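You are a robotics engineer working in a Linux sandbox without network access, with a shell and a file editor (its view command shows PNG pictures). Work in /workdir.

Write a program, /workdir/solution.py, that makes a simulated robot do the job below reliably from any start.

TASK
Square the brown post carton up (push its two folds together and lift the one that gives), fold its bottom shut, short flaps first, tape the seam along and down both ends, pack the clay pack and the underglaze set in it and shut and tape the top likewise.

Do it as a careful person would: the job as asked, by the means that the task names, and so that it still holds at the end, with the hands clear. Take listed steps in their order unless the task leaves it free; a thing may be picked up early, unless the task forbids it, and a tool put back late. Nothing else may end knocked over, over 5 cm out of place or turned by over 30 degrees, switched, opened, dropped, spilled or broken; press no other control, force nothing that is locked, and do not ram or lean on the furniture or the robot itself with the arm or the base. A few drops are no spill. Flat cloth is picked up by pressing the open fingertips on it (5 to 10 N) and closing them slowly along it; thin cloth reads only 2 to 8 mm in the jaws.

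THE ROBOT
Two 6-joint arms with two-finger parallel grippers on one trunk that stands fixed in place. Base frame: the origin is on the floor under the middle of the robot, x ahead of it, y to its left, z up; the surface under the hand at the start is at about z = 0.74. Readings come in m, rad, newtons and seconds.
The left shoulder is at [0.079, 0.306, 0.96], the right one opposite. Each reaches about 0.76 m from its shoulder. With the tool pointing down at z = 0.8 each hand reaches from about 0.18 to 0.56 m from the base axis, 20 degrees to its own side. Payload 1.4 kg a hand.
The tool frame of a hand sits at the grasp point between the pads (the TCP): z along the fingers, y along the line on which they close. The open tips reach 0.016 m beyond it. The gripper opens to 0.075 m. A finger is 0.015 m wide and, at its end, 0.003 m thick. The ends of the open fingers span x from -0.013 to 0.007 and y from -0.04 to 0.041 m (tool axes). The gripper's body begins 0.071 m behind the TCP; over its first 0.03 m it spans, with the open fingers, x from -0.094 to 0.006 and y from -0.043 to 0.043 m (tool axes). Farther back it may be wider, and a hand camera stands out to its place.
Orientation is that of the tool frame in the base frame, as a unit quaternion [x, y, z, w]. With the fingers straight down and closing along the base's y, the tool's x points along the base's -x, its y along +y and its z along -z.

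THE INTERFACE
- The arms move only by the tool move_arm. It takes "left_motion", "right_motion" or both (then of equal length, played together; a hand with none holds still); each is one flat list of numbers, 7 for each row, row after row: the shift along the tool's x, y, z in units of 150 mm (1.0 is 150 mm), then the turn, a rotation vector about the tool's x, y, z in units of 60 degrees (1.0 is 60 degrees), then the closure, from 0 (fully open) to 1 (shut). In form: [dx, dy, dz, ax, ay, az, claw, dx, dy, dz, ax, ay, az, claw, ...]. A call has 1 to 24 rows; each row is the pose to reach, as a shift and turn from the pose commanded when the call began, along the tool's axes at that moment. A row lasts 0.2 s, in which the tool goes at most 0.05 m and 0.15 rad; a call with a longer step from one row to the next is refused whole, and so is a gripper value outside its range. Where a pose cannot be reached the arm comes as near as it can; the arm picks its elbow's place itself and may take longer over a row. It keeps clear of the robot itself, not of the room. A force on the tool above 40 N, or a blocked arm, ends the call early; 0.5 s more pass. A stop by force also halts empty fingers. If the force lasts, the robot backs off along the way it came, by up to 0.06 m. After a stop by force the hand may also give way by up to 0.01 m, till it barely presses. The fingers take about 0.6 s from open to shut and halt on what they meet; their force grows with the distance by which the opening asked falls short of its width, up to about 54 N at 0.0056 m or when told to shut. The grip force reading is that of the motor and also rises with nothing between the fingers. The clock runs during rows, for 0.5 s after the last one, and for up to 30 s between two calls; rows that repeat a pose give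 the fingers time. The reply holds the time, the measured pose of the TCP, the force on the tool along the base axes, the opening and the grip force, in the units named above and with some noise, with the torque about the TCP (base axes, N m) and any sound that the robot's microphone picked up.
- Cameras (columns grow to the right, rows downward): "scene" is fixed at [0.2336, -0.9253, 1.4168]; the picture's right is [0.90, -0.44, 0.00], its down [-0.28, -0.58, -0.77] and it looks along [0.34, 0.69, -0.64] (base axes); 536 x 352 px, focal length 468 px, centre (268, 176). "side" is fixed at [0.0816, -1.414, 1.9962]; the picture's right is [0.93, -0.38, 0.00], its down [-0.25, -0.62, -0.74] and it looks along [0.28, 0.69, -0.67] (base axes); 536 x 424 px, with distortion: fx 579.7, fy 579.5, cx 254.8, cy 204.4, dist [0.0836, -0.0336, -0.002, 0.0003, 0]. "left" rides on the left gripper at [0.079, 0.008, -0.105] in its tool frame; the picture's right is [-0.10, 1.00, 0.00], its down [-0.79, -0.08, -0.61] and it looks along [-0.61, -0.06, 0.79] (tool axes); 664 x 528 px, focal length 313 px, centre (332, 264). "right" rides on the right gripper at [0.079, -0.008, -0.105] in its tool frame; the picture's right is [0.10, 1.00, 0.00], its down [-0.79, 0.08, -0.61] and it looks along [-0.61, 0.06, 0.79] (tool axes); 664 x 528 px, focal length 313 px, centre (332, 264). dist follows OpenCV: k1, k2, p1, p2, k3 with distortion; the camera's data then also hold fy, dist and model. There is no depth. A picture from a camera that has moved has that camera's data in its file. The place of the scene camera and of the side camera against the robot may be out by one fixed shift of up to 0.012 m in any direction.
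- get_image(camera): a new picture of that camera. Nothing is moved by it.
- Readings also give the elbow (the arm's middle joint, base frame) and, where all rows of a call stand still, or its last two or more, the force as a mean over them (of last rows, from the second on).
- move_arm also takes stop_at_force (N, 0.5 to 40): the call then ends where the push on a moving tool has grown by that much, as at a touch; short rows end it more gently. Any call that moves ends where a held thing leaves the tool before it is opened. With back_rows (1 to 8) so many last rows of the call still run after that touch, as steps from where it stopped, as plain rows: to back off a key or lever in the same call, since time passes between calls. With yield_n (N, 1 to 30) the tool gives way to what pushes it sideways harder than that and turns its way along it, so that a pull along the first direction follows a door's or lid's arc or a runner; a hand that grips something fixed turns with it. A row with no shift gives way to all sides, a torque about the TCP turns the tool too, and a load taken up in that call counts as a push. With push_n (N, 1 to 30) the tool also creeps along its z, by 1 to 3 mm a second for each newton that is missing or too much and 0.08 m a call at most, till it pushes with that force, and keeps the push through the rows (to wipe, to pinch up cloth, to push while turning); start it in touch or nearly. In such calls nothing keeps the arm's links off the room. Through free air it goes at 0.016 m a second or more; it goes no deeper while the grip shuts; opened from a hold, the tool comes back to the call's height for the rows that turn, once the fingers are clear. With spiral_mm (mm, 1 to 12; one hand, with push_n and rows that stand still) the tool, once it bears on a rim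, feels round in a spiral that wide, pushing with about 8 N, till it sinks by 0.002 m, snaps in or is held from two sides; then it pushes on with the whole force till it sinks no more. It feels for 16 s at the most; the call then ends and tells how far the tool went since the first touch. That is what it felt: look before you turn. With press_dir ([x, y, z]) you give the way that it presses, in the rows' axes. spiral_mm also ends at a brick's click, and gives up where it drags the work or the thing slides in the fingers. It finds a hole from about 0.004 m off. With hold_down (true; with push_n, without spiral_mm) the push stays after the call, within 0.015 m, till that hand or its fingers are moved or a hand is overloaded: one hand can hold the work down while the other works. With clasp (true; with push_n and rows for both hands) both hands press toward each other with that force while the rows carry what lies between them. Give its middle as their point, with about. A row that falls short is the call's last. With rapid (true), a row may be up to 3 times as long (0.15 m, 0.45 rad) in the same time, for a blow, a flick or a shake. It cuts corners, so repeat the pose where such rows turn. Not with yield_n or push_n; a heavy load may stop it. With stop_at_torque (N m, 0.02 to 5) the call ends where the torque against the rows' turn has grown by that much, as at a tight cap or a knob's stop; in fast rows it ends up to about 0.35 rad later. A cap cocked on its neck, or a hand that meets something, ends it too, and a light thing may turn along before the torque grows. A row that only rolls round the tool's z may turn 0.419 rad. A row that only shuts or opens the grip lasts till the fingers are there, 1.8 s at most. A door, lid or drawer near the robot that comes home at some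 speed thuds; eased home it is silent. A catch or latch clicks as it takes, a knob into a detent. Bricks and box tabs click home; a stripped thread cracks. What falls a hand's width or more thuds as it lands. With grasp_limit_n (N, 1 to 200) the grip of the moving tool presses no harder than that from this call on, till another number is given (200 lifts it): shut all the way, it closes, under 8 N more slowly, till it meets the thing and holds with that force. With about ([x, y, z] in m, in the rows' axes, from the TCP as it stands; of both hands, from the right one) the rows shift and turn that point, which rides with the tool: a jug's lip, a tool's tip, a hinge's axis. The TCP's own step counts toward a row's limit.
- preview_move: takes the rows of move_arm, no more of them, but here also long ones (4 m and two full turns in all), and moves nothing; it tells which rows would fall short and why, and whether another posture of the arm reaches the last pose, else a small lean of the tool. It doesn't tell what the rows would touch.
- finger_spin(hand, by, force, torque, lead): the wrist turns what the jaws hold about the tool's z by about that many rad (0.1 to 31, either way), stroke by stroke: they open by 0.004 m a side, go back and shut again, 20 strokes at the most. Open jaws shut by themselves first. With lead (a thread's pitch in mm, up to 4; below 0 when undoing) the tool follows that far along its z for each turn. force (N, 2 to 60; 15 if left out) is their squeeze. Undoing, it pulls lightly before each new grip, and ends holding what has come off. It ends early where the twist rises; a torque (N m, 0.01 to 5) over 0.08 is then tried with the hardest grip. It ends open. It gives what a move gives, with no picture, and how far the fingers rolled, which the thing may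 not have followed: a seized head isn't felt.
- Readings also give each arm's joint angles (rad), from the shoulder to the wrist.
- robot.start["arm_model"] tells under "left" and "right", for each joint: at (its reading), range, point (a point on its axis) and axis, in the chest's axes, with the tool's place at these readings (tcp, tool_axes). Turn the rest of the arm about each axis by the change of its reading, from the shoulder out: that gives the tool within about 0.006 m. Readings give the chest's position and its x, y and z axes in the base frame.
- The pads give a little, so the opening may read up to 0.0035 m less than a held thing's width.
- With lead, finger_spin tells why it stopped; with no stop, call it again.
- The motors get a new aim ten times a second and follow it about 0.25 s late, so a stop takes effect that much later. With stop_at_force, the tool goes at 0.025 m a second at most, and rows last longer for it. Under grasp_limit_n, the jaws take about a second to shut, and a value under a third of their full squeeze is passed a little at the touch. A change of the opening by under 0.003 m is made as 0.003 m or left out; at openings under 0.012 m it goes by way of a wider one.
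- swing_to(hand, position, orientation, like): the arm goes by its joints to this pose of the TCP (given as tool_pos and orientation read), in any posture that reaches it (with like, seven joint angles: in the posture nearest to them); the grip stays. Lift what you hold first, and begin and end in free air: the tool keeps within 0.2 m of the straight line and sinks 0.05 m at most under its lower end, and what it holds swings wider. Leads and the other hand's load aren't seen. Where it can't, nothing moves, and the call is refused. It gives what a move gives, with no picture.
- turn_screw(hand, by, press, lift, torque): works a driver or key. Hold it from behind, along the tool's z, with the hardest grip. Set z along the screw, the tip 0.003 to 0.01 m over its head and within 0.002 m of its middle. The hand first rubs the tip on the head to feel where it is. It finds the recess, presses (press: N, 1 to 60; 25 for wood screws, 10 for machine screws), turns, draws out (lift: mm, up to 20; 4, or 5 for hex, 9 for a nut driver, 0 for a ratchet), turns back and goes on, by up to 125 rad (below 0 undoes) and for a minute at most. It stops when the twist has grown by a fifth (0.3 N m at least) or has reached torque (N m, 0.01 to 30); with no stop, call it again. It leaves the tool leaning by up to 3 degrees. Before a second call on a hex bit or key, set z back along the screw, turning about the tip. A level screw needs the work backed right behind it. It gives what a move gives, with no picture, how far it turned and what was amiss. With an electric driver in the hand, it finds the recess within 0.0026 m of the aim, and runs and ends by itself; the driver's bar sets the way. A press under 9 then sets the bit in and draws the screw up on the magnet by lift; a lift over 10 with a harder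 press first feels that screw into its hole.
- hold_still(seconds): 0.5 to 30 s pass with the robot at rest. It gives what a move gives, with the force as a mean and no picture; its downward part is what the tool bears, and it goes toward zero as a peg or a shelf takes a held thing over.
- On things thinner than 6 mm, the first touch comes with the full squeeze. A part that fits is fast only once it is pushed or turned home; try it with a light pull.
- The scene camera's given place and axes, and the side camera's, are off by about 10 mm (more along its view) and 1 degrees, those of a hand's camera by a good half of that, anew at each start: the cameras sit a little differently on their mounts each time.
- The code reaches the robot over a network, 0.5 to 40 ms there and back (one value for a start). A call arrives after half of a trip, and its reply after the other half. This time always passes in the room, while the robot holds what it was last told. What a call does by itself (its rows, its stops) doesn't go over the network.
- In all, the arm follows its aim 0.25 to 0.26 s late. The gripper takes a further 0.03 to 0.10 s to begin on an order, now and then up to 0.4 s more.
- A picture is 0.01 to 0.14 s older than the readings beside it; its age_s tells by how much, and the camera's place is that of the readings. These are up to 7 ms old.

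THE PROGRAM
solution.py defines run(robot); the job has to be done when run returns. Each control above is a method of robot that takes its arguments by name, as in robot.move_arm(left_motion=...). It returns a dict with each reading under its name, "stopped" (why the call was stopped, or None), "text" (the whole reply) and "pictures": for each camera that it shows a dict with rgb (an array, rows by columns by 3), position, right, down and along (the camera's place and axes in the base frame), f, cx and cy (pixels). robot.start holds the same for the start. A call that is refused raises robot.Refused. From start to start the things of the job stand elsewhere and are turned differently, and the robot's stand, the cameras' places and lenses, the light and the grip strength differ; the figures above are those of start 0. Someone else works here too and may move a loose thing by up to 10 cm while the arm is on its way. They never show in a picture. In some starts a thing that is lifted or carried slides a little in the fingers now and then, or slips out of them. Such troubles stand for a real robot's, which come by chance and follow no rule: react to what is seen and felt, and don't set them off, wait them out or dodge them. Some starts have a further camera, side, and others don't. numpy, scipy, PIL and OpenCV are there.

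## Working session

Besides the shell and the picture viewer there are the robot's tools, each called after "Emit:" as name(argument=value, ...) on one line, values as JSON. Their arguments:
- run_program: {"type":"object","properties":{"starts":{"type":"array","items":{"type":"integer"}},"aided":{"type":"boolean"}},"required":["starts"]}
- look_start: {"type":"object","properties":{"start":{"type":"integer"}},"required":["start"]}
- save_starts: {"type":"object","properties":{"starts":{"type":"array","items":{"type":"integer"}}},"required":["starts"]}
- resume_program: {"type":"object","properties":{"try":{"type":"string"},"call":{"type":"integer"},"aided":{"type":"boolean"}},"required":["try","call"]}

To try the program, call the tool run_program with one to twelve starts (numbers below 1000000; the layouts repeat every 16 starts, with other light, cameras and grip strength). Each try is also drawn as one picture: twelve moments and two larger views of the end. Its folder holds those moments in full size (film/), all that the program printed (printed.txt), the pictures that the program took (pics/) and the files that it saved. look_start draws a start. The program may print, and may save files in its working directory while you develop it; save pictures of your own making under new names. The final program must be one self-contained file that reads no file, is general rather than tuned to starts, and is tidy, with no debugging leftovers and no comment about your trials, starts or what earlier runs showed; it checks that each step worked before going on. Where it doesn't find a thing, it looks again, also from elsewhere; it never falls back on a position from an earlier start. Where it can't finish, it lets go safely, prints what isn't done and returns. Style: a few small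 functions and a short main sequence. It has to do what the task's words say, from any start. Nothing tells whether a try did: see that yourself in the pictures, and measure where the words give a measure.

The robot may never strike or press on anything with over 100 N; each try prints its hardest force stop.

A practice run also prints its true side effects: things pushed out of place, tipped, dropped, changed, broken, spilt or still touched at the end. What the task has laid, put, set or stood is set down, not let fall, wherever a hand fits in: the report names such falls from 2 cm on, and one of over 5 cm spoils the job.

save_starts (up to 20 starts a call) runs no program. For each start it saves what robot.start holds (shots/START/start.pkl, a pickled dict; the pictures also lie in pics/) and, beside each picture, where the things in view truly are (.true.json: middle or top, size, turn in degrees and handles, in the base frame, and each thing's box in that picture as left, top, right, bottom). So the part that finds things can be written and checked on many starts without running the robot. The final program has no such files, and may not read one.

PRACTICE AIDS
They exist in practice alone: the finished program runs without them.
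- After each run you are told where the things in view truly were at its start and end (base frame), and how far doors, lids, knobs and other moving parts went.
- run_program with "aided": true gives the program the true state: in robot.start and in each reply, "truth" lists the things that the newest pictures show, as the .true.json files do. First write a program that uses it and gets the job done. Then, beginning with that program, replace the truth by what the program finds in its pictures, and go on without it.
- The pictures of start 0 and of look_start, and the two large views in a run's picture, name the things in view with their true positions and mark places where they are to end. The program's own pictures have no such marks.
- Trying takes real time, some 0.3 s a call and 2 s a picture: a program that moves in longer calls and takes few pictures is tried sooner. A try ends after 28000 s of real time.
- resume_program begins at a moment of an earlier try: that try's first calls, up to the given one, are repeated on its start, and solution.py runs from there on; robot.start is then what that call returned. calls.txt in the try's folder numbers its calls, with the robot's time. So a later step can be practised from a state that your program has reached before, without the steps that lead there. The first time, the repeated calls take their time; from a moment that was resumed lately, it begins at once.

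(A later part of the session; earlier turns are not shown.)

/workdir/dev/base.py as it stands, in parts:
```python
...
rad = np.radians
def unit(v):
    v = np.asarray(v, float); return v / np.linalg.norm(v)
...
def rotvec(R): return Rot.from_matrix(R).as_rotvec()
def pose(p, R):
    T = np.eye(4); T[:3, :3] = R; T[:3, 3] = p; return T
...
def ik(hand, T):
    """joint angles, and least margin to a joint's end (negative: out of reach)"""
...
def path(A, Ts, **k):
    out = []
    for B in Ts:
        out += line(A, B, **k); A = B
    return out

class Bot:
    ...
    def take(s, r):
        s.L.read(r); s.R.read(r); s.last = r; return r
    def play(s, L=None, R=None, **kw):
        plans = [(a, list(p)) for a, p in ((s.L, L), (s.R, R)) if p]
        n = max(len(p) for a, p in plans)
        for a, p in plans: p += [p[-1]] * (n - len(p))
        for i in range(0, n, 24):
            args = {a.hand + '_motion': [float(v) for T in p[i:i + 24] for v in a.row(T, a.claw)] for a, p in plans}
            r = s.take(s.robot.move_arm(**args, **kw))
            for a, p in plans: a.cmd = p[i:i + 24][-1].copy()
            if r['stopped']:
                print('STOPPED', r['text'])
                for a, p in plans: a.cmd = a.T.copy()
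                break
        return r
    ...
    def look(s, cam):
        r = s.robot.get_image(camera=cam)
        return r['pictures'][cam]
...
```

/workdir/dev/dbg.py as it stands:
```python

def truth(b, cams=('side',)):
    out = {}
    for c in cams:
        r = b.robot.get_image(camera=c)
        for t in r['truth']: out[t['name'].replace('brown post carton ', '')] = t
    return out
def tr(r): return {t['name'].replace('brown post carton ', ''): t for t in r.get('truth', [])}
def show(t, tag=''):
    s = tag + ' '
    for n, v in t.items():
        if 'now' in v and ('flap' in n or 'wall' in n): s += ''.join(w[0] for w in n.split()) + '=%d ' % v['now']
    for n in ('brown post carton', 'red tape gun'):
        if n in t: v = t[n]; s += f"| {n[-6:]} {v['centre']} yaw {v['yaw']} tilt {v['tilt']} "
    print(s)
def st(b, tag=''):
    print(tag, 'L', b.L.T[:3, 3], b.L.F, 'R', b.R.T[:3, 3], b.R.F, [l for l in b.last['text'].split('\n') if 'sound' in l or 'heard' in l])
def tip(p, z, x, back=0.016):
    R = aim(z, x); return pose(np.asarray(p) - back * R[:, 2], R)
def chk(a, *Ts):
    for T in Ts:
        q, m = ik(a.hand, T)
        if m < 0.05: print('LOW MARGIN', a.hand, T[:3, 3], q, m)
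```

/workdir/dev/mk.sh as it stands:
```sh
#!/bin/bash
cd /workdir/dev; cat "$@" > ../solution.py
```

```bash
cd /workdir; head -12 runs/003*/printed.txt; ls runs/003*/pics | tr '\n' ' '; dev/mon.py last scene@1:7,left@1:4,right@1:4 3 0.8
```

```text
above L [0.5047 0.0658 0.7871] [ 2.5 -1.4  1.2] R [ 0.4959 -0.3539  0.7861] [-1.1 -0.3  1.4] []
dp [ 4.1215 -1.8033  5.1743] dr [ 0.3337 -0.9056  0.0286] F [ 2.5 -1.4  1.2]
dp [ 2.6355 -2.486   4.1743] dr [-0.5075 -0.4517  0.0136] F [-1.1 -0.3  1.4]
h 0.020 L [0.5041 0.0659 0.7776] [ 0.4 -0.1  1.3] R [ 0.4955 -0.3548  0.7756] [ 0.2 -0.4  1.1] []
h 0.013 L [0.504  0.0657 0.7692] [-2.3 -0.6  0.8] R [ 0.4962 -0.3541  0.7701] [-0.4 -0.3  0.9] []
h 0.006 L [0.5034 0.0662 0.7624] [0.6 0.2 0.7] R [ 0.4952 -0.3541  0.7626] [-0.8 -0.4  1. ] []
h -0.001 L [0.5022 0.0666 0.7538] [-2.5  0.   0.7] R [ 0.4955 -0.3543  0.7559] [-0.2 -0.7  1.3] []
h -0.008 L [0.5024 0.066  0.7533] [-1.5  0.6  3.4] R [ 0.4957 -0.3534  0.7521] [-0.6  0.2  2.6] []
 lw=2 rw=2 lbf=0 ltf=0 rbf=0 bw=178 fbf=0 ftf=0 bbf=0 btf=0 | carton [0.503, -0.067, 0.742] yaw -91.0 tilt 0 | pe gun [0.511, -0.511, 0.769] yaw 27.0 tilt 0 
in L [0.5012 0.0577 0.7539] [-3.5  1.1  1.4] R [ 0.4992 -0.3375  0.7525] [ 2.1 -3.   0.2] []
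 rw=2 lw=2 lbf=0 bw=178 rbf=0 ltf=0 btf=0 fbf=0 bbf=0 ftf=0 | carton [0.503, -0.067, 0.742] yaw -91.0 tilt 0 | pe gun [0.511, -0.511, 0.769] yaw 27.0 tilt 0 
10 L [0.5015 0.0581 0.7536] [-2.1  3.4  2.8] R [ 0.4952 -0.3312  0.7573] [ 2.3 -3.7 -2. ] []
000_left.json 000_left.png 000_right.json 000_right.png 000_scene.json 000_scene.png 000_side.json 000_side.png 002_left.json 002_left.png 003_right.json 003_right.png 010_left.json 010_left.png 011_right.json 011_right.png 012_scene.json 012_scene.png 014_left.json 014_left.png 015_right.json 015_right.png 016_scene.json 016_scene.png 018_scene.json 018_scene.png 021_scene.json 021_scene.png 025_scene.json 025_scene.png 029_scene.json 029_scene.png 030_left.json 030_left.png 031_right.json 031_right.png 033_scene.json 033_scene.png 036_scene.json 036_scene.png 037_side.json 037_side.png /workdir/runs/003_start4 12 (1688, 1593, 3)
```

View /workdir/v/a.png

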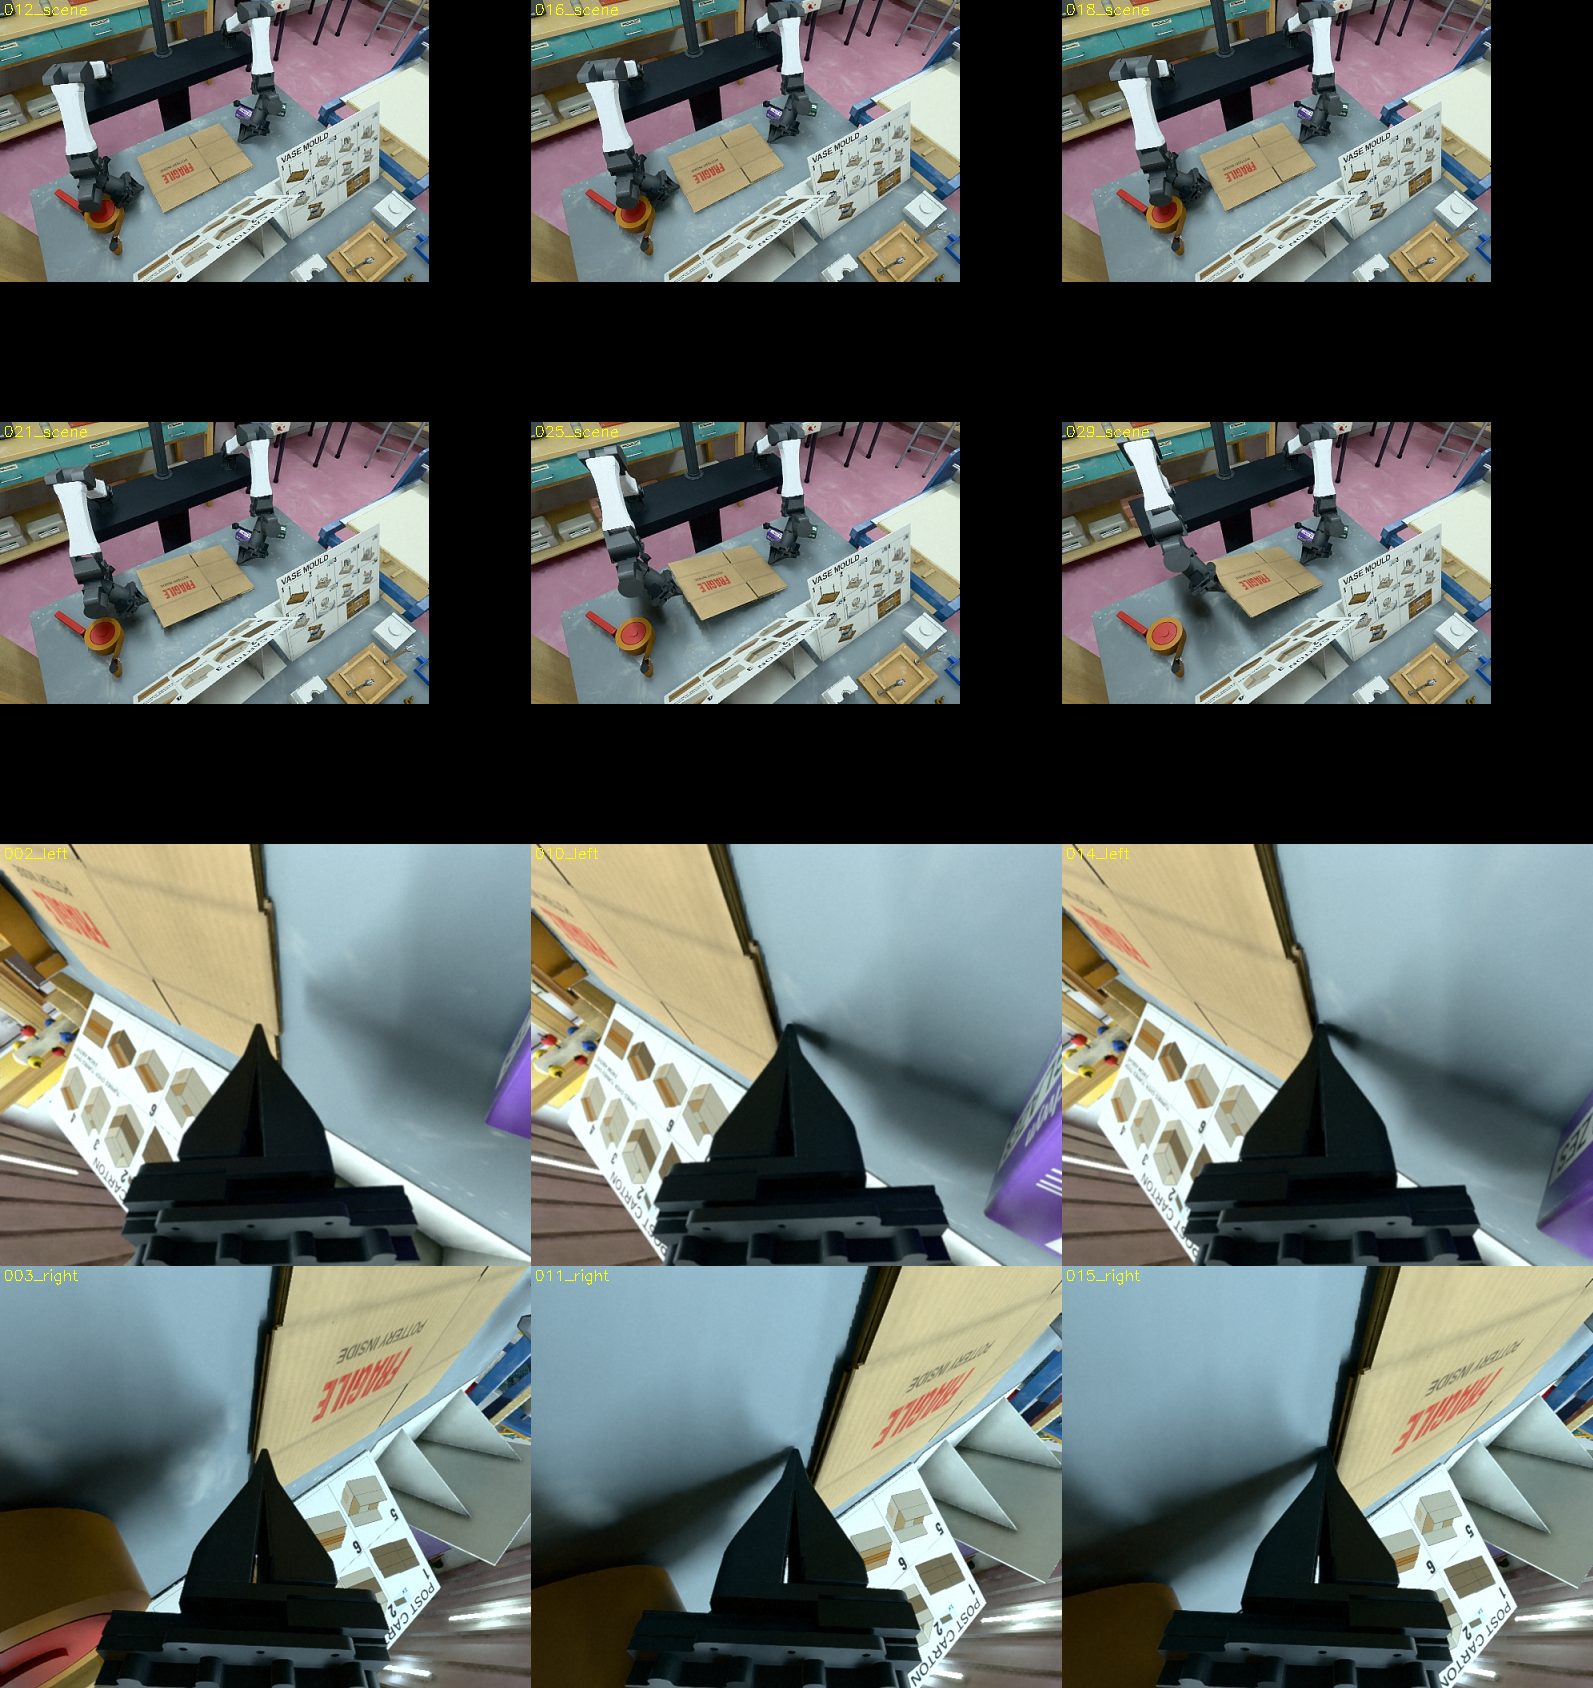

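```bash
cd /workdir/dev; cat >> base.py <<'E'

def fk(hand, q):
    """tool pose and the Jacobian at the TCP"""
    sg = 1 if hand == 'right' else -1
    a, side, roll = sg * q[0], sg * (np.pi / 2 - q[4]), sg * q[5]
    r = np.array([np.cos(a), np.sin(a), 0]); n = np.cross(Z, r)
    up = lambda t: np.sin(t) * r + np.cos(t) * Z
    p1 = np.array([0.06, -0.3 * sg, 0.96]); p2 = p1 + 0.02 * r; p3 = p2 + 0.264 * up(q[1])
    p4 = p3 + 0.2523 * up(q[1] + q[2] - 0.2402); d = up(q[1] + q[2] + q[3]); w = p4 + 0.074 * d
    z = np.cos(side) * d + np.sin(side) * n; x0 = np.cross(n, d)
    x = np.cos(roll) * x0 + np.sin(roll) * np.cross(z, x0)
    p = w + 0.1663 * z + 0.044 * x
    A = np.array([sg * Z, n, n, n, sg * x0, sg * z]); P = np.array([p1, p2, p3, p4, w, w])
    return pose(p, np.column_stack([x, np.cross(z, x), z])), np.vstack([np.cross(A, p - P).T, A.T])
E
cat >> dbg.py <<'E'
import pickle
LOG = []
_take = Bot.take
def _logtake(s, r):
    _take(s, r); return r
_play = Bot.play
def _logplay(s, *a, **k):
    r = _play(s, *a, **k)
    LOG.append({a.hand: dict(cmd=a.cmd.copy(), T=a.T.copy(), q=a.q.copy(), F=a.F.copy(), M=a.M.copy(), w=a.width, claw=a.claw) for a in (s.L, s.R)})
    pickle.dump(LOG, open('log.pkl', 'wb'))
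    return r
Bot.play = _logplay
E
python3 -c "
from base import *
for h in ['left','right']:
    q=np.array([0.3,0.5,1.2,0.7,1.1,-0.6]); T,J=fk(h,q); print(ik(h,T))
    Jn=np.array([np.r_[(fk(h,q+1e-6*e)[0][:3,3]-T[:3,3])/1e-6, rotvec(fk(h,q+1e-6*e)[0][:3,:3]@T[:3,:3].T)/1e-6] for e in np.eye(6)]).T
    print(abs(J-Jn).max())
"
cat > e2.py <<'E'
KP = np.array([80, 80, 80, 20, 15, 15.])
def loaded(a, T, F, at=0.016):
    q = ik(a.hand, T)[0]; J = fk(a.hand, q)[1]
    W = np.r_[F, np.cross(at * T[:3, 2], F)]
    return fk(a.hand, q + J.T @ W / KP)[0]
def run(robot):
    b = Bot(robot); R, L = b.R, b.L
    c = np.array([0.503, -0.067, 0.74]); yaw = rad(-91); u = np.array([np.cos(yaw), np.sin(yaw), 0]); v = np.cross(Z, u)
    L.claw = R.claw = 1.0
    zl = unit(0.3 * v + 0.65 * u - 0.7 * Z); zr = unit(0.3 * v - 0.65 * u - 0.7 * Z)
    pl = c - 0.125 * u; pr = c + 0.275 * u
    Tl = lambda p: tip(p, zl, -v); Tr = lambda p: tip(p, zr, -v)
    chk(L, Tl(pl)); chk(R, Tr(pr))
    b.play(L=path(L.cmd, [Tl(pl + 0.15 * Z), Tl(pl + 0.03 * Z)]), R=path(R.cmd, [Tr(pr + 0.15 * Z), Tr(pr + 0.03 * Z)])); st(b, 'above')
    b.play(L=path(L.cmd, [Tl(pl - 0.004 * Z)], step=0.01), R=path(R.cmd, [Tr(pr - 0.004 * Z)], step=0.01)); st(b, 'down')
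    for F in (3, 6, 10, 14, 18, 22, 26, 30, 34):
        A = loaded(L, Tl(pl + 0.012 * u), F * u); B = loaded(R, Tr(pr - 0.012 * u + 0.004 * Z), -F * u)
        chk(L, A); chk(R, B)
        b.play(L=path(L.cmd, [A], step=0.005), R=path(R.cmd, [B], step=0.005)); st(b, F)
        if F > 12:
            t = truth(b, ['scene']); show(t)
            if t['left wall']['now'] > 5: break
    b.look('left'); b.look('right')
E
./mk.sh base.py dbg.py e2.py
```

```text
(array([ 0.3,  0.5,  1.2,  0.7,  1.1, -0.6]), np.float64(0.5828882663505452))
2.4445643423409713e-07
(array([ 0.3,  0.5,  1.2,  0.7,  1.1, -0.6]), np.float64(0.5828882663505452))
2.4445643423409713e-07
```

Emit:
run_program(starts=[4], aided=true)

```text
start 4: the program ran to its end; ended at 16 s after 19 calls; force stops 0; side effects: post carton is still touched; post carton left is still touched; post carton right is still touched; picture: runs/004_start4/film.png
truly, at the start (base frame, m): brown post carton middle [0.503, -0.067, 0.742], turned -91.0 degrees; clay pack middle [0.441, 0.291, 0.757], turned -136.0 degrees; brown post carton inside top [0.459, -0.066, 0.818], turned -91.0 degrees; underglaze set middle [0.432, 0.163, 0.758], turned 16.0 degrees; red tape gun middle [0.511, -0.511, 0.769], turned 27.0 degrees; brown post carton left bottom flap middle [0.419, -0.03, 0.748], turned to 0.0 degrees (shut 90.0, open 0.0); brown post carton front bottom flap middle [0.415, -0.065, 0.742], turned to 0.0 degrees (shut 90.0, open 0.0); brown post carton left wall middle [0.504, -0.032, 0.748], turned to 2.0 degrees (shut 90.0, open 0.0); brown post carton right bottom flap middle [0.414, -0.25, 0.744], turned to -0.0 degrees (shut 90.0, open 0.0); brown post carton back bottom flap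 middle [0.411, -0.215, 0.751], turned to 0.0 degrees (shut 90.0, open 0.0); brown post carton right wall middle [0.499, -0.252, 0.744], turned to 2.0 degrees (shut 90.0, open 0.0); brown post carton left top flap middle [0.589, -0.034, 0.748], turned to 0.0 degrees (shut 90.0, open 0.0); brown post carton back wall middle [0.5, -0.217, 0.751], turned to 178.0 degrees (shut 90.0, open 0.0); brown post carton front top flap middle [0.592, -0.069, 0.742], turned to 0.0 degrees (shut 90.0, open 0.0); cloths class drawer middle [0.434, -0.892, 1.005], slid to 0.0 (shut 0.0, open 0.176); kidneys class drawer middle [0.434, -0.892, 0.897], slid to 0.0 (shut 0.0, open 0.176)
truly, at the end (base frame, m): brown post carton middle [0.504, -0.07, 0.742], turned -89.0 degrees; clay pack middle [0.441, 0.291, 0.757], turned -136.0 degrees; brown post carton inside top [0.46, -0.071, 0.819], turned -89.0 degrees; underglaze set middle [0.432, 0.163, 0.758], turned 16.0 degrees; brown post carton right wall middle [0.507, -0.256, 0.746], turned to 2.1 degrees (shut 90.0, open 0.0); brown post carton left wall middle [0.504, -0.035, 0.749], turned to 2.1 degrees (shut 90.0, open 0.0); brown post carton right bottom flap middle [0.422, -0.257, 0.746], turned to -0.0 degrees (shut 90.0, open 0.0); brown post carton left bottom flap middle [0.419, -0.037, 0.749], turned to 0.0 degrees (shut 90.0, open 0.0); brown post carton back wall middle [0.507, -0.22, 0.753], turned to 177.9 degrees (shut 90.0, open 0.0); brown post carton left top flap middle [0.589, -0.034, 0.749], turned to 0.0 degrees (shut 90.0, open 0.0); brown post carton back bottom flap middle [0.418, -0.222, 0.753], turned to 0.0 degrees (shut 90.0, open 0.0); brown post carton front bottom flap middle [0.415, -0.072,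 0.742], turned to 0.0 degrees (shut 90.0, open 0.0); brown post carton back top flap middle [0.595, -0.219, 0.753], turned to 0.0 degrees (shut 90.0, open 0.0); brown post carton front top flap middle [0.593, -0.069, 0.742], turned to 0.0 degrees (shut 90.0, open 0.0); red tape gun middle [0.513, -0.514, 0.769], turned 27.0 degrees; carton leaflet middle [0.826, -0.261, 0.873], turned -86.0 degrees
truly, parts that move: brown post carton left bottom flap turns from 90 (shut) to 0 (open) degrees: 0 at the start, 0 to 0 on the way, 0 at the end; brown post carton front bottom flap turns from 90 (shut) to 0 (open) degrees: 0 at the start, 0 to 0 on the way, 0 at the end; brown post carton left wall turns from 90 (shut) to 0 (open) degrees: 2 at the start, 2 to 2.1 on the way, 2.1 at the end; brown post carton right bottom flap turns from 90 (shut) to 0 (open) degrees: -0 at the start, -0 to -0 on the way, -0 at the end; brown post carton back bottom flap turns from 90 (shut) to 0 (open) degrees: 0 at the start, 0 to 0 on the way, 0 at the end; brown post carton right wall turns from 90 (shut) to 0 (open) degrees: 2 at the start, 2 to 2.1 on the way, 2.1 at the end; brown post carton left top flap turns from 90 (shut) to 0 (open) degrees: 0 at the start, 0 to 0 on the way, 0 at the end; brown post carton back wall turns from 90 (shut) to 0 (open) degrees: 178 at the start, 177.9 to 178 on the way, 177.9 at the end
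above L [0.5044 0.0667 0.7865] [ 0.6 -1.   2. ] R [ 0.4964 -0.3549  0.7853] [-0.8 -0.3  1.3] []
down L [0.5031 0.0671 0.7528] [-1.8 -0.1  1.2] R [ 0.4961 -0.3541  0.7598] [-3.3  1.7  4.2] []
3 L [0.4981 0.0523 0.7546] [-2.3  1.6  1. ] R [ 0.4927 -0.3382  0.7516] [-0.8 -1.6 -0.3] []
6 L [0.4974 0.0514 0.7551] [-1.1  5.6  0.5] R [ 0.4922 -0.3368  0.7525] [-0.4 -5.  -1. ] []
10 L [0.4971 0.0504 0.7555] [-1.3  7.7 -0.1] R [ 0.493  -0.3355  0.7518] [-0.3 -8.2  0. ] []
14 L [0.4964 0.0495 0.7558] [-3.3 10.6  1.9] R [ 0.4938 -0.334   0.7518] [ -1.9 -10.7   1.3] []
 rw=2 lw=2 lbf=0 rbf=0 bw=178 ltf=0 fbf=0 bbf=0 btf=0 ftf=0 | carton [0.503, -0.069, 0.742] yaw -90.0 tilt 0 | pe gun [0.513, -0.514, 0.769] yaw 27.0 tilt 0 
18 L [0.4959 0.0483 0.7561] [-2.2 16.   3.5] R [ 0.4941 -0.3333  0.7519] [ -0.1 -15.1   0.2] []
 rw=2 lw=2 lbf=0 rbf=0 bw=178 ltf=0 fbf=0 bbf=0 btf=0 ftf=0 | carton [0.503, -0.069, 0.742] yaw -90.0 tilt 0 | pe gun [0.513, -0.514, 0.769] yaw 27.0 tilt 0 
22 L [0.4947 0.046  0.7567] [-0.6 17.1  1.5] R [ 0.4972 -0.3314  0.7522] [  0.1 -16.5  -0.6] []
 rw=2 lw=2 rbf=0 lbf=0 bw=178 ltf=0 bbf=0 fbf=0 btf=0 ftf=0 | carton [0.504, -0.07, 0.742] yaw -90.0 tilt 0 | pe gun [0.513, -0.514, 0.769] yaw 27.0 tilt 0 
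26 L [0.494  0.0448 0.7572] [-1.  20.   2.4] R [ 0.4998 -0.3304  0.7521] [ -2.8 -16.8   1.4] []
 rw=2 lw=2 rbf=0 lbf=0 bw=177 ltf=0 bbf=0 fbf=0 btf=0 ftf=0 | carton [0.504, -0.07, 0.742] yaw -89.0 tilt 0 | pe gun [0.513, -0.514, 0.769] yaw 27.0 tilt 0 
30 L [0.4934 0.0436 0.7577] [ 1.9 24.7  1.5] R [ 0.5006 -0.3292  0.7523] [  0.7 -24.    1.2] []
 rw=2 lw=2 rbf=0 lbf=0 bw=177 ltf=0 bbf=0 fbf=0 btf=0 ftf=0 | carton [0.504, -0.07, 0.742] yaw -89.0 tilt 0 | pe gun [0.513, -0.514, 0.769] yaw 27.0 tilt 0 
34 L [0.4929 0.0425 0.7579] [ 0.5 27.7  1.8] R [ 0.5004 -0.328   0.7525] [ -0.6 -27.1   0.3] []
 rw=2 lw=2 rbf=0 lbf=0 bw=177 ltf=0 bbf=0 fbf=0 btf=0 ftf=0 | carton [0.504, -0.07, 0.742] yaw -89.0 tilt 0 | pe gun [0.513, -0.514, 0.769] yaw 27.0 tilt 0
```

```bash
cd /workdir; python3 -c "
import cv2,glob,numpy as np
def cr(f,x0,y0,x1,y1,k=3): 
    im=cv2.imread(f); return (255*(cv2.resize(im[y0:y1,x0:x1],None,fx=k,fy=k,interpolation=cv2.INTER_CUBIC)/255.)**0.6).astype(np.uint8)
f=sorted(glob.glob('runs/004*/pics/*left.png'))[-1];g=sorted(glob.glob('runs/004*/pics/*right.png'))[-1]
cv2.imwrite('v/a.png',np.hstack([cr('runs/003_start4/pics/002_left.png',290,0,390,300),cr(f,240,0,360,300),cr('runs/003_start4/pics/011_right.png',310,0,430,300),cr(g,310,0,430,300)]))"
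cd dev; cat > ident.py <<'E'
from base import *
import pickle,sys,glob
for h in ['left','right']:
    D=[];TQ=[]
    for f in sys.argv[1:]:
      for e in pickle.load(open(f,'rb')):
        e=e[h]; qc=ik(h,e['cmd'])[0]; T,J=fk(h,e['q'])
        tq=J.T@np.r_[e['F'],e['M']]
        D.append(e['q']-qc); TQ.append(tq)
    D=np.array(D);TQ=np.array(TQ)
    print(h); print(np.c_[D,TQ].round(3))
E
python3 ident.py ../runs/004*/log.pkl
```

```text
left
[[  0.002  -0.005  -0.015   0.008   0.002  -0.004   0.275  -1.052  -0.804  -0.28   -0.185   0.111]
 [  0.002  -0.01   -0.006   0.008  -0.     -0.004   0.444  -0.141   0.384   0.295  -0.264   0.086]
 [ -0.01   -0.004   0.009   0.004   0.011  -0.007  -0.07   -0.008   0.624   0.331  -0.188  -0.105]
 [ -0.026  -0.003   0.01    0.016   0.035  -0.015  -2.128   0.291   0.817   0.437   0.396  -0.21 ]
 [ -0.044  -0.      0.012   0.034   0.066  -0.024  -2.986   0.747   1.276   0.645   0.661  -0.301]
 [ -0.065   0.003   0.011   0.052   0.097  -0.037  -3.82    0.36    1.751   1.      0.706  -0.336]
 [ -0.086   0.006   0.016   0.062   0.129  -0.044  -6.439  -0.282   1.533   0.978   1.262  -0.501]
 [ -0.103   0.006   0.021   0.075   0.158  -0.056  -7.22    0.407   1.626   0.904   1.573  -0.61 ]
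 [ -0.122   0.009   0.025   0.09    0.191  -0.067  -8.386   0.35    1.965   1.181   1.824  -0.635]
 [ -0.141   0.01    0.028   0.103   0.225  -0.076 -11.124   0.487   1.717   0.991   2.624  -0.855]
 [ -0.16    0.011   0.033   0.115   0.259  -0.084 -12.083   0.766   2.432   1.36    2.795  -0.954]]
right
[[ -0.     -0.006  -0.013   0.009   0.008  -0.006  -0.145  -0.394  -0.018   0.184  -0.082   0.023]
 [ -0.     -0.023  -0.015   0.033   0.     -0.008   0.434  -1.243   0.215   0.576  -0.237   0.055]
 [ -0.014   0.011  -0.01   -0.009   0.018  -0.012  -0.743   0.16    0.121   0.03    0.281  -0.049]
 [ -0.029   0.003  -0.01   -0.022   0.044  -0.018  -2.178   0.12   -0.293  -0.293   0.715  -0.19 ]
 [ -0.047  -0.002  -0.01   -0.048   0.079  -0.027  -3.565  -0.521  -0.879  -0.499   0.978  -0.263]
 [ -0.066  -0.006  -0.013  -0.069   0.113  -0.031  -4.768  -0.98   -0.951  -0.412   1.257  -0.326]
 [ -0.086  -0.012  -0.017  -0.086   0.145  -0.044  -6.551  -1.133  -1.8    -1.003   1.789  -0.501]
 [ -0.101  -0.015  -0.023  -0.114   0.178  -0.052  -7.201  -0.913  -1.836  -1.116   2.074  -0.565]
 [ -0.118  -0.019  -0.033  -0.135   0.213  -0.069  -7.556  -1.257  -1.346  -0.641   2.03   -0.528]
 [ -0.138  -0.023  -0.035  -0.154   0.247  -0.075 -10.486  -2.28   -3.217  -1.698   2.662  -0.805]
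 [ -0.156  -0.027  -0.042  -0.167   0.28   -0.086 -11.909  -1.869  -2.961  -1.674   3.202  -0.948]]
```

View /workdir/v/a.png

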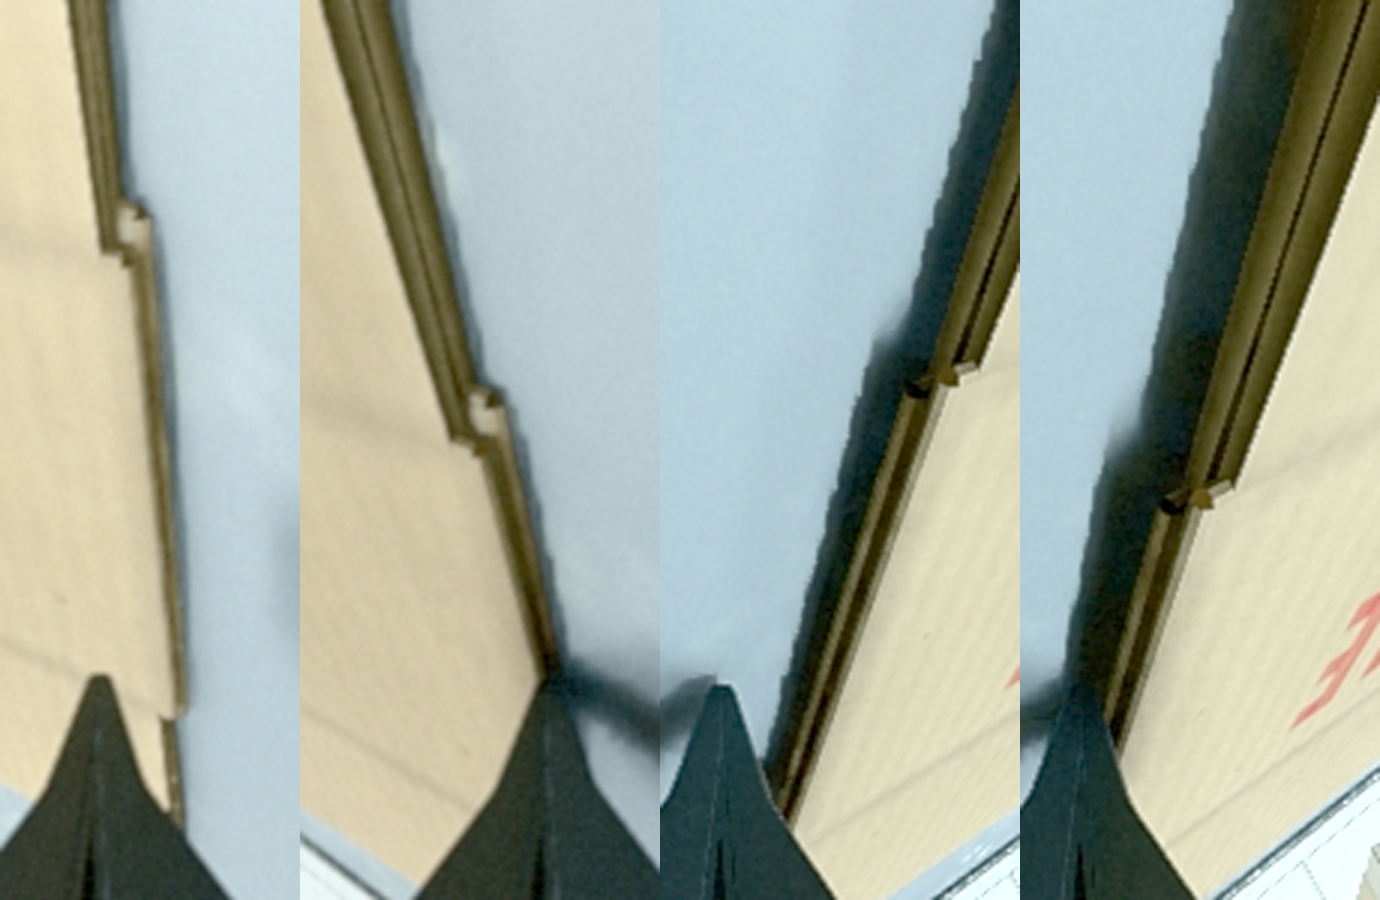

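```bash
cd /workdir/dev; cat >> base.py <<'E'
KP = np.array([80, 80, 80, 10, 10, 10.])
def loaded(a, T, F, at=0.016):
    q = ik(a.hand, T)[0]; J = fk(a.hand, q)[1]
    W = np.r_[F, np.cross(at * T[:3, 2], F)]
    return fk(a.hand, q + J.T @ W / KP)[0]
E
sed -i "s/'=%d '/'=%g '/" dbg.py
cat > e2.py <<'E'
def run(robot):
    b = Bot(robot); R, L = b.R, b.L
    t = tr(robot.start)['brown post carton']
    c = np.array(t['centre'][:2] + [0.74]); yaw = rad(t['yaw']); u = np.array([np.cos(yaw), np.sin(yaw), 0]); v = np.cross(Z, u)
    L.claw = R.claw = 1.0
    zl = unit(0.3 * v + 0.65 * u - 0.7 * Z); zr = unit(0.3 * v - 0.65 * u - 0.7 * Z)
    pl = c - 0.125 * u; pr = c + 0.275 * u
    Tl = lambda p: tip(p, zl, -v); Tr = lambda p: tip(p, zr, -v)
    b.play(L=path(L.cmd, [Tl(pl + 0.15 * Z), Tl(pl + 0.03 * Z)]), R=path(R.cmd, [Tr(pr + 0.15 * Z), Tr(pr + 0.03 * Z)])); st(b, 'above')
    for hl, hr in ((0, 0.004), (0, 0.006), (0, 0.008), (0.002, 0.006)):
        b.play(L=path(L.cmd, [Tl(pl - 0.008 * Z)], step=0.01), R=path(R.cmd, [Tr(pr - 0.008 * Z)], step=0.01)); st(b, 'down')
        z0 = L.T[2, 3], R.T[2, 3]
        dz = [-0.004, 0.0]
        for k in range(4):
            b.play(L=path(L.cmd, [Tl(pl + dz[0] * Z + 0.002 * k * u)], step=0.01), R=path(R.cmd, [Tr(pr + dz[1] * Z - 0.002 * k * u)], step=0.01))
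            dz[0] += 0.8 * (z0[0] + hl - L.T[2, 3]); dz[1] += 0.8 * (z0[1] + hr - R.T[2, 3])
        st(b, 'set %g %g' % (hl, hr))
        for F in (4, 10, 18, 26, 32):
            A = loaded(L, Tl(pl + (0.014 + F * 0.0003) * u + dz[0] * Z), F * u); B = loaded(R, Tr(pr - (0.014 + F * 0.0003) * u + dz[1] * Z), -F * u)
            chk(L, A); chk(R, B)
            b.play(L=path(L.cmd, [A], step=0.01), R=path(R.cmd, [B], step=0.01))
        st(b, F)
        b.take(robot.hold_still(seconds=3))
        t = truth(b, ['scene']); show(t); b.look('left'); b.look('right')
        if t['left wall']['now'] > 5: break
        b.play(L=path(L.cmd, [Tl(pl + 0.005 * Z)], step=0.02), R=path(R.cmd, [Tr(pr + 0.005 * Z)], step=0.02))
E
./mk.sh base.py dbg.py e2.py
```

```text
(no output)
```

Emit:
run_program(starts=[1], aided=true)

```text
start 1: the program ran to its end; ended at 34 s after 30 calls; force stops 0; side effects: post carton is still touched; post carton left is still touched; post carton right is still touched; picture: runs/005_start1/film.png
truly, at the start (base frame, m): brown post carton middle [0.477, -0.072, 0.742], turned -81.0 degrees; clay pack middle [0.678, 0.081, 0.757], turned 160.0 degrees; brown post carton inside top [0.433, -0.078, 0.818], turned -81.0 degrees; underglaze set middle [0.514, 0.229, 0.758], turned -112.0 degrees; brown post carton right bottom flap middle [0.42, -0.267, 0.744], turned to -0.0 degrees (shut 90.0, open 0.0); brown post carton back bottom flap middle [0.411, -0.233, 0.751], turned to 0.0 degrees (shut 90.0, open 0.0); brown post carton right wall middle [0.504, -0.255, 0.744], turned to 2.0 degrees (shut 90.0, open 0.0); red tape gun middle [0.557, -0.564, 0.769], turned 15.0 degrees; brown post carton back wall middle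 [0.499, -0.22, 0.751], turned to 178.0 degrees (shut 90.0, open 0.0)
truly, at the end (base frame, m): brown post carton middle [0.472, -0.08, 0.752], turned -85.0 degrees; clay pack middle [0.678, 0.081, 0.757], turned 160.0 degrees; brown post carton inside top [0.427, -0.076, 0.829], turned -85.0 degrees; underglaze set middle [0.514, 0.229, 0.758], turned -112.0 degrees; brown post carton right wall middle [0.486, -0.261, 0.785], turned to 11.5 degrees (shut 90.0, open 0.0); brown post carton left wall middle [0.469, -0.041, 0.768], turned to 11.5 degrees (shut 90.0, open 0.0); brown post carton right top flap middle [0.571, -0.254, 0.785], turned to 0.0 degrees (shut 90.0, open 0.0); brown post carton back wall middle [0.483, -0.222, 0.8], turned to 168.5 degrees (shut 90.0, open 0.0); brown post carton left top flap middle [0.554, -0.034, 0.767], turned to 0.1 degrees (shut 90.0, open 0.0); brown post carton left bottom flap middle [0.384, -0.048, 0.767], turned to 0.1 degrees (shut 90.0, open 0.0); brown post carton right bottom flap middle [0.402, -0.267, 0.785], turned to 0.1 degrees (shut 90.0, open 0.0); brown post carton back top flap middle [0.572, -0.215, 0.8], turned to 0.2 degrees (shut 90.0, open 0.0); brown post carton front top flap middle [0.561, -0.073, 0.752], turned to 0.1 degrees (shut 90.0, open 0.0); brown post carton back bottom flap middle [0.395, -0.229, 0.8], turned to 0.1 degrees (shut 90.0, open 0.0); brown post carton front bottom flap middle [0.384, -0.087, 0.752], turned to 0.2 degrees (shut 90.0, open 0.0); red tape gun middle [0.557, -0.564, 0.769], turned 15.0 degrees
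truly, parts that move: brown post carton right bottom flap turns from 90 (shut) to 0 (open) degrees: -0 at the start, -0 to 0.1 on the way, 0.1 at the end; brown post carton back bottom flap turns from 90 (shut) to 0 (open) degrees: 0 at the start, 0 to 0.1 on the way, 0.1 at the end; brown post carton right wall turns from 90 (shut) to 0 (open) degrees: 2 at the start, 2 to 11.5 on the way, 11.5 at the end; brown post carton back wall turns from 90 (shut) to 0 (open) degrees: 178 at the start, 168.5 to 178 on the way, 168.5 at the end; brown post carton left wall turns from 90 (shut) to 0 (open) degrees: 2 at the start, 2 to 11.5 on the way, 11.5 at the end; brown post carton left top flap turns from 90 (shut) to 0 (open) degrees: 0 at the start, 0 to 0.1 on the way, 0.1 at the end; brown post carton left bottom flap turns from 90 (shut) to 0 (open) degrees: 0 at the start, 0 to 0.1 on the way, 0.1 at the end; brown post carton right top flap turns from 90 (shut) to 0 (open) degrees: -0 at the start, -0 to -0 on the way, 0 at the end
rce: 46.0
left_joint angles: [0.37, 0.775, 0.0, 1.99, -0.375, 1.147, 0.801]
left_elbow: [0.251, 0.2258, 1.149]
right_tool_pos: [0.5122, -0.3399, 0.7548]
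right_orientation: [-0.028, 0.929, 0.351, 0.111]
right_contact_force: [1.6, -4.6, -1.6]
right_ft_torque: [-0.07, -0.01, 0.05]
right_width: 0.0
right_gripper_force: 45.8
right_joint angles: [-0.314, 1.157, 0.0, 1.089, 0.93, 0.819, -0.387]
right_elbow: [0.309, -0.3813, 1.0661]
left joints allow a turn about the tool's z of: [2.967, -1.222]
right joints allow a turn about the tool's z of: [2.443, -1.745]
chest position: [0.0, 0.0001, 0.96]
chest axes: [[1.0, 0.0002, 0.0], [-0.0002, 1.0, 0.0], [0.0, 0.0, 1.0]]
stops so far: 1
stopped in row 4 (right hand): the arm was blocked; the commanded pose is now the measured one
32 L [0.4663 0.0384 0.7665] [-1.2  3.8  0.1] R [ 0.5122 -0.3399  0.7548] [ 1.6 -4.6 -1.6] []
 lw=2 rw=2 rtf=-0 lbf=0 bw=178 ltf=0 rbf=0.1 btf=0 fbf=0.2 ftf=0 bbf=0 | carton [0.484, -0.07, 0.742] yaw -84.0 tilt 0 | pe gun [0.557, -0.564, 0.769] yaw 15.0 tilt 0 
down L [0.4613 0.0481 0.7633] [-1.7 -0.5  3.2] R [ 0.5132 -0.3402  0.7521] [-0.7 -0.1  0.4] []
set 0 0.006 L [0.4604 0.0461 0.7636] [-2.   0.7  4.7] R [ 0.5094 -0.3368  0.7563] [ 3.1 -2.7 -1.3] []
STOPPED time: 30.4
left_tool_pos: [0.4616, 0.0319, 0.7665]
left_orientation: [-0.112, 0.899, -0.379, 0.186]
left_contact_force: [-1.1, -0.2, -0.3]
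left_ft_torque: [0.06, 0.0, 0.0]
left_width: 0.0
left_gripper_force: 45.2
left_joint angles: [0.375, 0.787, 0.0, 2.002, -0.419, 1.112, 0.812]
left_elbow: [0.252, 0.2238, 1.146]
right_tool_pos: [0.5109, -0.3228, 0.7849]
right_orientation: [-0.028, 0.914, 0.392, 0.106]
right_contact_force: [-1.6, 0.5, 0.7]
right_ft_torque: [-0.04, -0.07, -0.01]
right_width: 0.0
right_gripper_force: 46.1
right_joint angles: [-0.3, 1.126, 0.0, 1.066, 1.023, 0.738, -0.394]
right_elbow: [0.3071, -0.376, 1.0741]
left joints allow a turn about the tool's z of: [2.967, -1.222]
right joints allow a turn about the tool's z of: [2.443, -1.571]
chest position: [0.0, 0.0001, 0.96]
chest axes: [[1.0, 0.0002, 0.0], [-0.0002, 1.0, 0.0], [0.0, 0.0, 1.0]]
stops so far: 2
stopped in row 4 (right hand): the arm was blocked; the commanded pose is now the measured one
32 L [0.4616 0.0319 0.7665] [-1.1 -0.2 -0.3] R [ 0.5109 -0.3228  0.7849] [-1.6  0.5  0.7] []
 rw=11.5 lw=11.5 rtf=0 bw=168.5 ltf=0.1 lbf=0.1 rbf=0.1 btf=0.2 ftf=0.1 bbf=0.1 fbf=0.2 | carton [0.472, -0.08, 0.752] yaw -85.0 tilt 6 | pe gun [0.557, -0.564, 0.769] yaw 15.0 tilt 0
```

```bash
cd /workdir; grep -E "^(above|down|set|32| )" runs/005*/printed.txt | cut -c1-150; sed -i "s/print('STOPPED', r\['text'\])/print('STOPPED', r['text'].split('\\\\n')[-1])/" dev/base.py; cd dev; python3 - <<'E'
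from base import *
import pickle,glob
L=pickle.load(open(glob.glob('../runs/005*/log.pkl')[0],'rb'))
for e in L:
    print(*[ (e[h]['q']-ik(h,e[h]['cmd'])[0]).round(2) for h in ('left','right')], *[round(np.linalg.norm(e[h]['T'][:3,3]-e[h]['cmd'][:3,3]),3) for h in ('left','right')], e['left']['F'], e['right']['F'])
E
./mon.py last left@1:,right@1: 4 0.6
```

```text
above L [0.4542 0.0595 0.7875] [-0.2  0.9  1.3] R [ 0.5181 -0.358   0.7878] [ 0.6  0.3 -0.2] []
down L [0.4517 0.0599 0.7619] [-3.4  3.6  8.2] R [ 0.5168 -0.3576  0.7521] [ 0.7 -2.2  2.9] []
set 0 0.004 L [0.4517 0.0591 0.7621] [-5.7  7.4  7.8] R [ 0.5146 -0.3518  0.7532] [ 2.7 -3.1 -0.7] []
32 L [0.4663 0.0384 0.7665] [-1.2  3.8  0.1] R [ 0.5122 -0.3399  0.7548] [ 1.6 -4.6 -1.6] []
 lw=2 rw=2 rtf=-0 lbf=0 bw=178 ltf=0 rbf=0.1 btf=0 fbf=0.2 ftf=0 bbf=0 | carton [0.484, -0.07, 0.742] yaw -84.0 tilt 0 | pe gun [0.557, -0.564, 0.769]
down L [0.4613 0.0481 0.7633] [-1.7 -0.5  3.2] R [ 0.5132 -0.3402  0.7521] [-0.7 -0.1  0.4] []
set 0 0.006 L [0.4604 0.0461 0.7636] [-2.   0.7  4.7] R [ 0.5094 -0.3368  0.7563] [ 3.1 -2.7 -1.3] []
32 L [0.4616 0.0319 0.7665] [-1.1 -0.2 -0.3] R [ 0.5109 -0.3228  0.7849] [-1.6  0.5  0.7] []
 rw=11.5 lw=11.5 rtf=0 bw=168.5 ltf=0.1 lbf=0.1 rbf=0.1 btf=0.2 ftf=0.1 bbf=0.1 fbf=0.2 | carton [0.472, -0.08, 0.752] yaw -85.0 tilt 6 | pe gun [0.55
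[ 0.   -0.01 -0.01  0.01 -0.   -0.  ] [-0.   -0.01 -0.01  0.01  0.01 -0.01] 0.007 0.008 [-0.2  0.9  1.3] [ 0.6  0.3 -0.2]
[-0.01 -0.05  0.01  0.03 -0.04 -0.  ] [-0.   -0.02 -0.01  0.02  0.   -0.01] 0.019 0.009 [-3.4  3.6  8.2] [ 0.7 -2.2  2.9]
[-0.01 -0.03  0.    0.01 -0.04 -0.  ] [-0.    0.   -0.01  0.01  0.   -0.01] 0.015 0.003 [-3.1  4.9  8.4] [ 2.4 -1.8  1. ]
[-0.01 -0.04  0.01  0.02 -0.04 -0.  ] [-0.01  0.01 -0.02  0.01  0.01 -0.01] 0.015 0.005 [-5.   6.6  7.3] [ 3.6 -3.   0.4]
[-0.02 -0.04  0.01  0.02 -0.05 -0.01] [-0.01  0.01 -0.01  0.01  0.01 -0.01] 0.016 0.005 [-5.   6.3  8.5] [ 5.6 -4.5 -1.4]
[-0.02 -0.04  0.01  0.02 -0.05 -0.01] [-0.01  0.02 -0.01  0.01  0.01 -0.01] 0.016 0.006 [-5.7  7.4  7.8] [ 2.7 -3.1 -0.7]
[-0.03 -0.03  0.01  0.03 -0.   -0.01] [-0.02  0.02 -0.01 -0.03  0.04 -0.01] 0.014 0.02 [-3.2  6.   6.2] [-0.5 -3.5 -0.3]
[-0.05 -0.02  0.02  0.08  0.06 -0.03] [-0.05 -0.   -0.01 -0.1   0.11 -0.03] 0.038 0.049 [-2.1 12.3  4.6] [  4.8 -13.4  -3. ]
[-0.09 -0.01  0.04  0.14  0.14 -0.06] [-0.1  -0.   -0.05 -0.15  0.2  -0.07] 0.076 0.087 [-5.8 20.2  3.1] [  3.  -17.7  -1. ]
[-0.13  0.01  0.07  0.22  0.21 -0.08] [-0.14 -0.01 -0.06 -0.22  0.29 -0.1 ] 0.115 0.121 [-8.9 28.7  8.4] [  4.7 -27.6   0.3]
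[ 0.  0.  0. -0. -0.  0.] [-0.  0. -0. -0.  0.  0.] 0.0 0.0 [-1.2  3.8  0.1] [ 1.6 -4.6 -1.6]
[ 0.    0.02 -0.02 -0.06 -0.04  0.02] [ 0.01 -0.01  0.02  0.02 -0.05  0.02] 0.017 0.017 [ 2.6 -1.7  0.9] [-3.2  1.   0. ]
[ 0.   -0.02 -0.02 -0.04 -0.05  0.02] [ 0.01 -0.01  0.02  0.02 -0.05  0.02] 0.026 0.017 [-1.7 -0.5  3.2] [-0.7 -0.1  0.4]
[ 0.   -0.01 -0.02 -0.05 -0.05  0.02] [ 0.01  0.01  0.01  0.02 -0.05  0.02] 0.023 0.016 [ 0.5 -0.3  1.9] [-1.3  1.2 -0.4]
[-0.   -0.01 -0.01 -0.05 -0.05  0.02] [ 0.01  0.02  0.    0.02 -0.06  0.02] 0.022 0.016 [-2.   0.2  2.5] [ 2.3 -2.1 -1.6]
[-0.   -0.01 -0.01 -0.05 -0.05  0.02] [ 0.01  0.02  0.    0.02 -0.06  0.01] 0.022 0.015 [-1.5  0.9  4.4] [ 3.6 -2.1 -2. ]
[-0.   -0.01 -0.01 -0.05 -0.06  0.01] [ 0.    0.03 -0.    0.02 -0.06  0.01] 0.021 0.014 [-2.   0.7  4.7] [ 3.1 -2.7 -1.3]
[-0.03 -0.01  0.01 -0.01 -0.02 -0.  ] [-0.03  0.01 -0.   -0.03 -0.   -0.01] 0.015 0.017 [-2.3  8.2  5.6] [-2.4 -4.9 -0.3]
[-0.06 -0.01  0.03  0.04  0.04 -0.02] [-0.06  0.01 -0.03 -0.06  0.06 -0.03] 0.038 0.046 [-4.8 14.4  4.3] [  4.4 -14.6  -1.3]
[-0.1   0.    0.06  0.11  0.12 -0.04] [-0.11 -0.01 -0.05 -0.12  0.16 -0.07] 0.076 0.082 [-3.8 22.   3.7] [  4.5 -20.9  -0.3]
[-0.13  0.01  0.08  0.19  0.2  -0.07] [-0.15 -0.03 -0.06 -0.17  0.24 -0.1 ] 0.116 0.113 [-9.6 31.3  6.5] [  3.5 -31.2   2.9]
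[-0.  0. -0. -0. -0.  0.] [ 0. -0.  0. -0.  0.  0.] 0.0 0.0 [-1.1 -0.2 -0.3] [-1.6  0.5  0.7]
/workdir/runs/005_start1 4 (317, 1592, 3)
```

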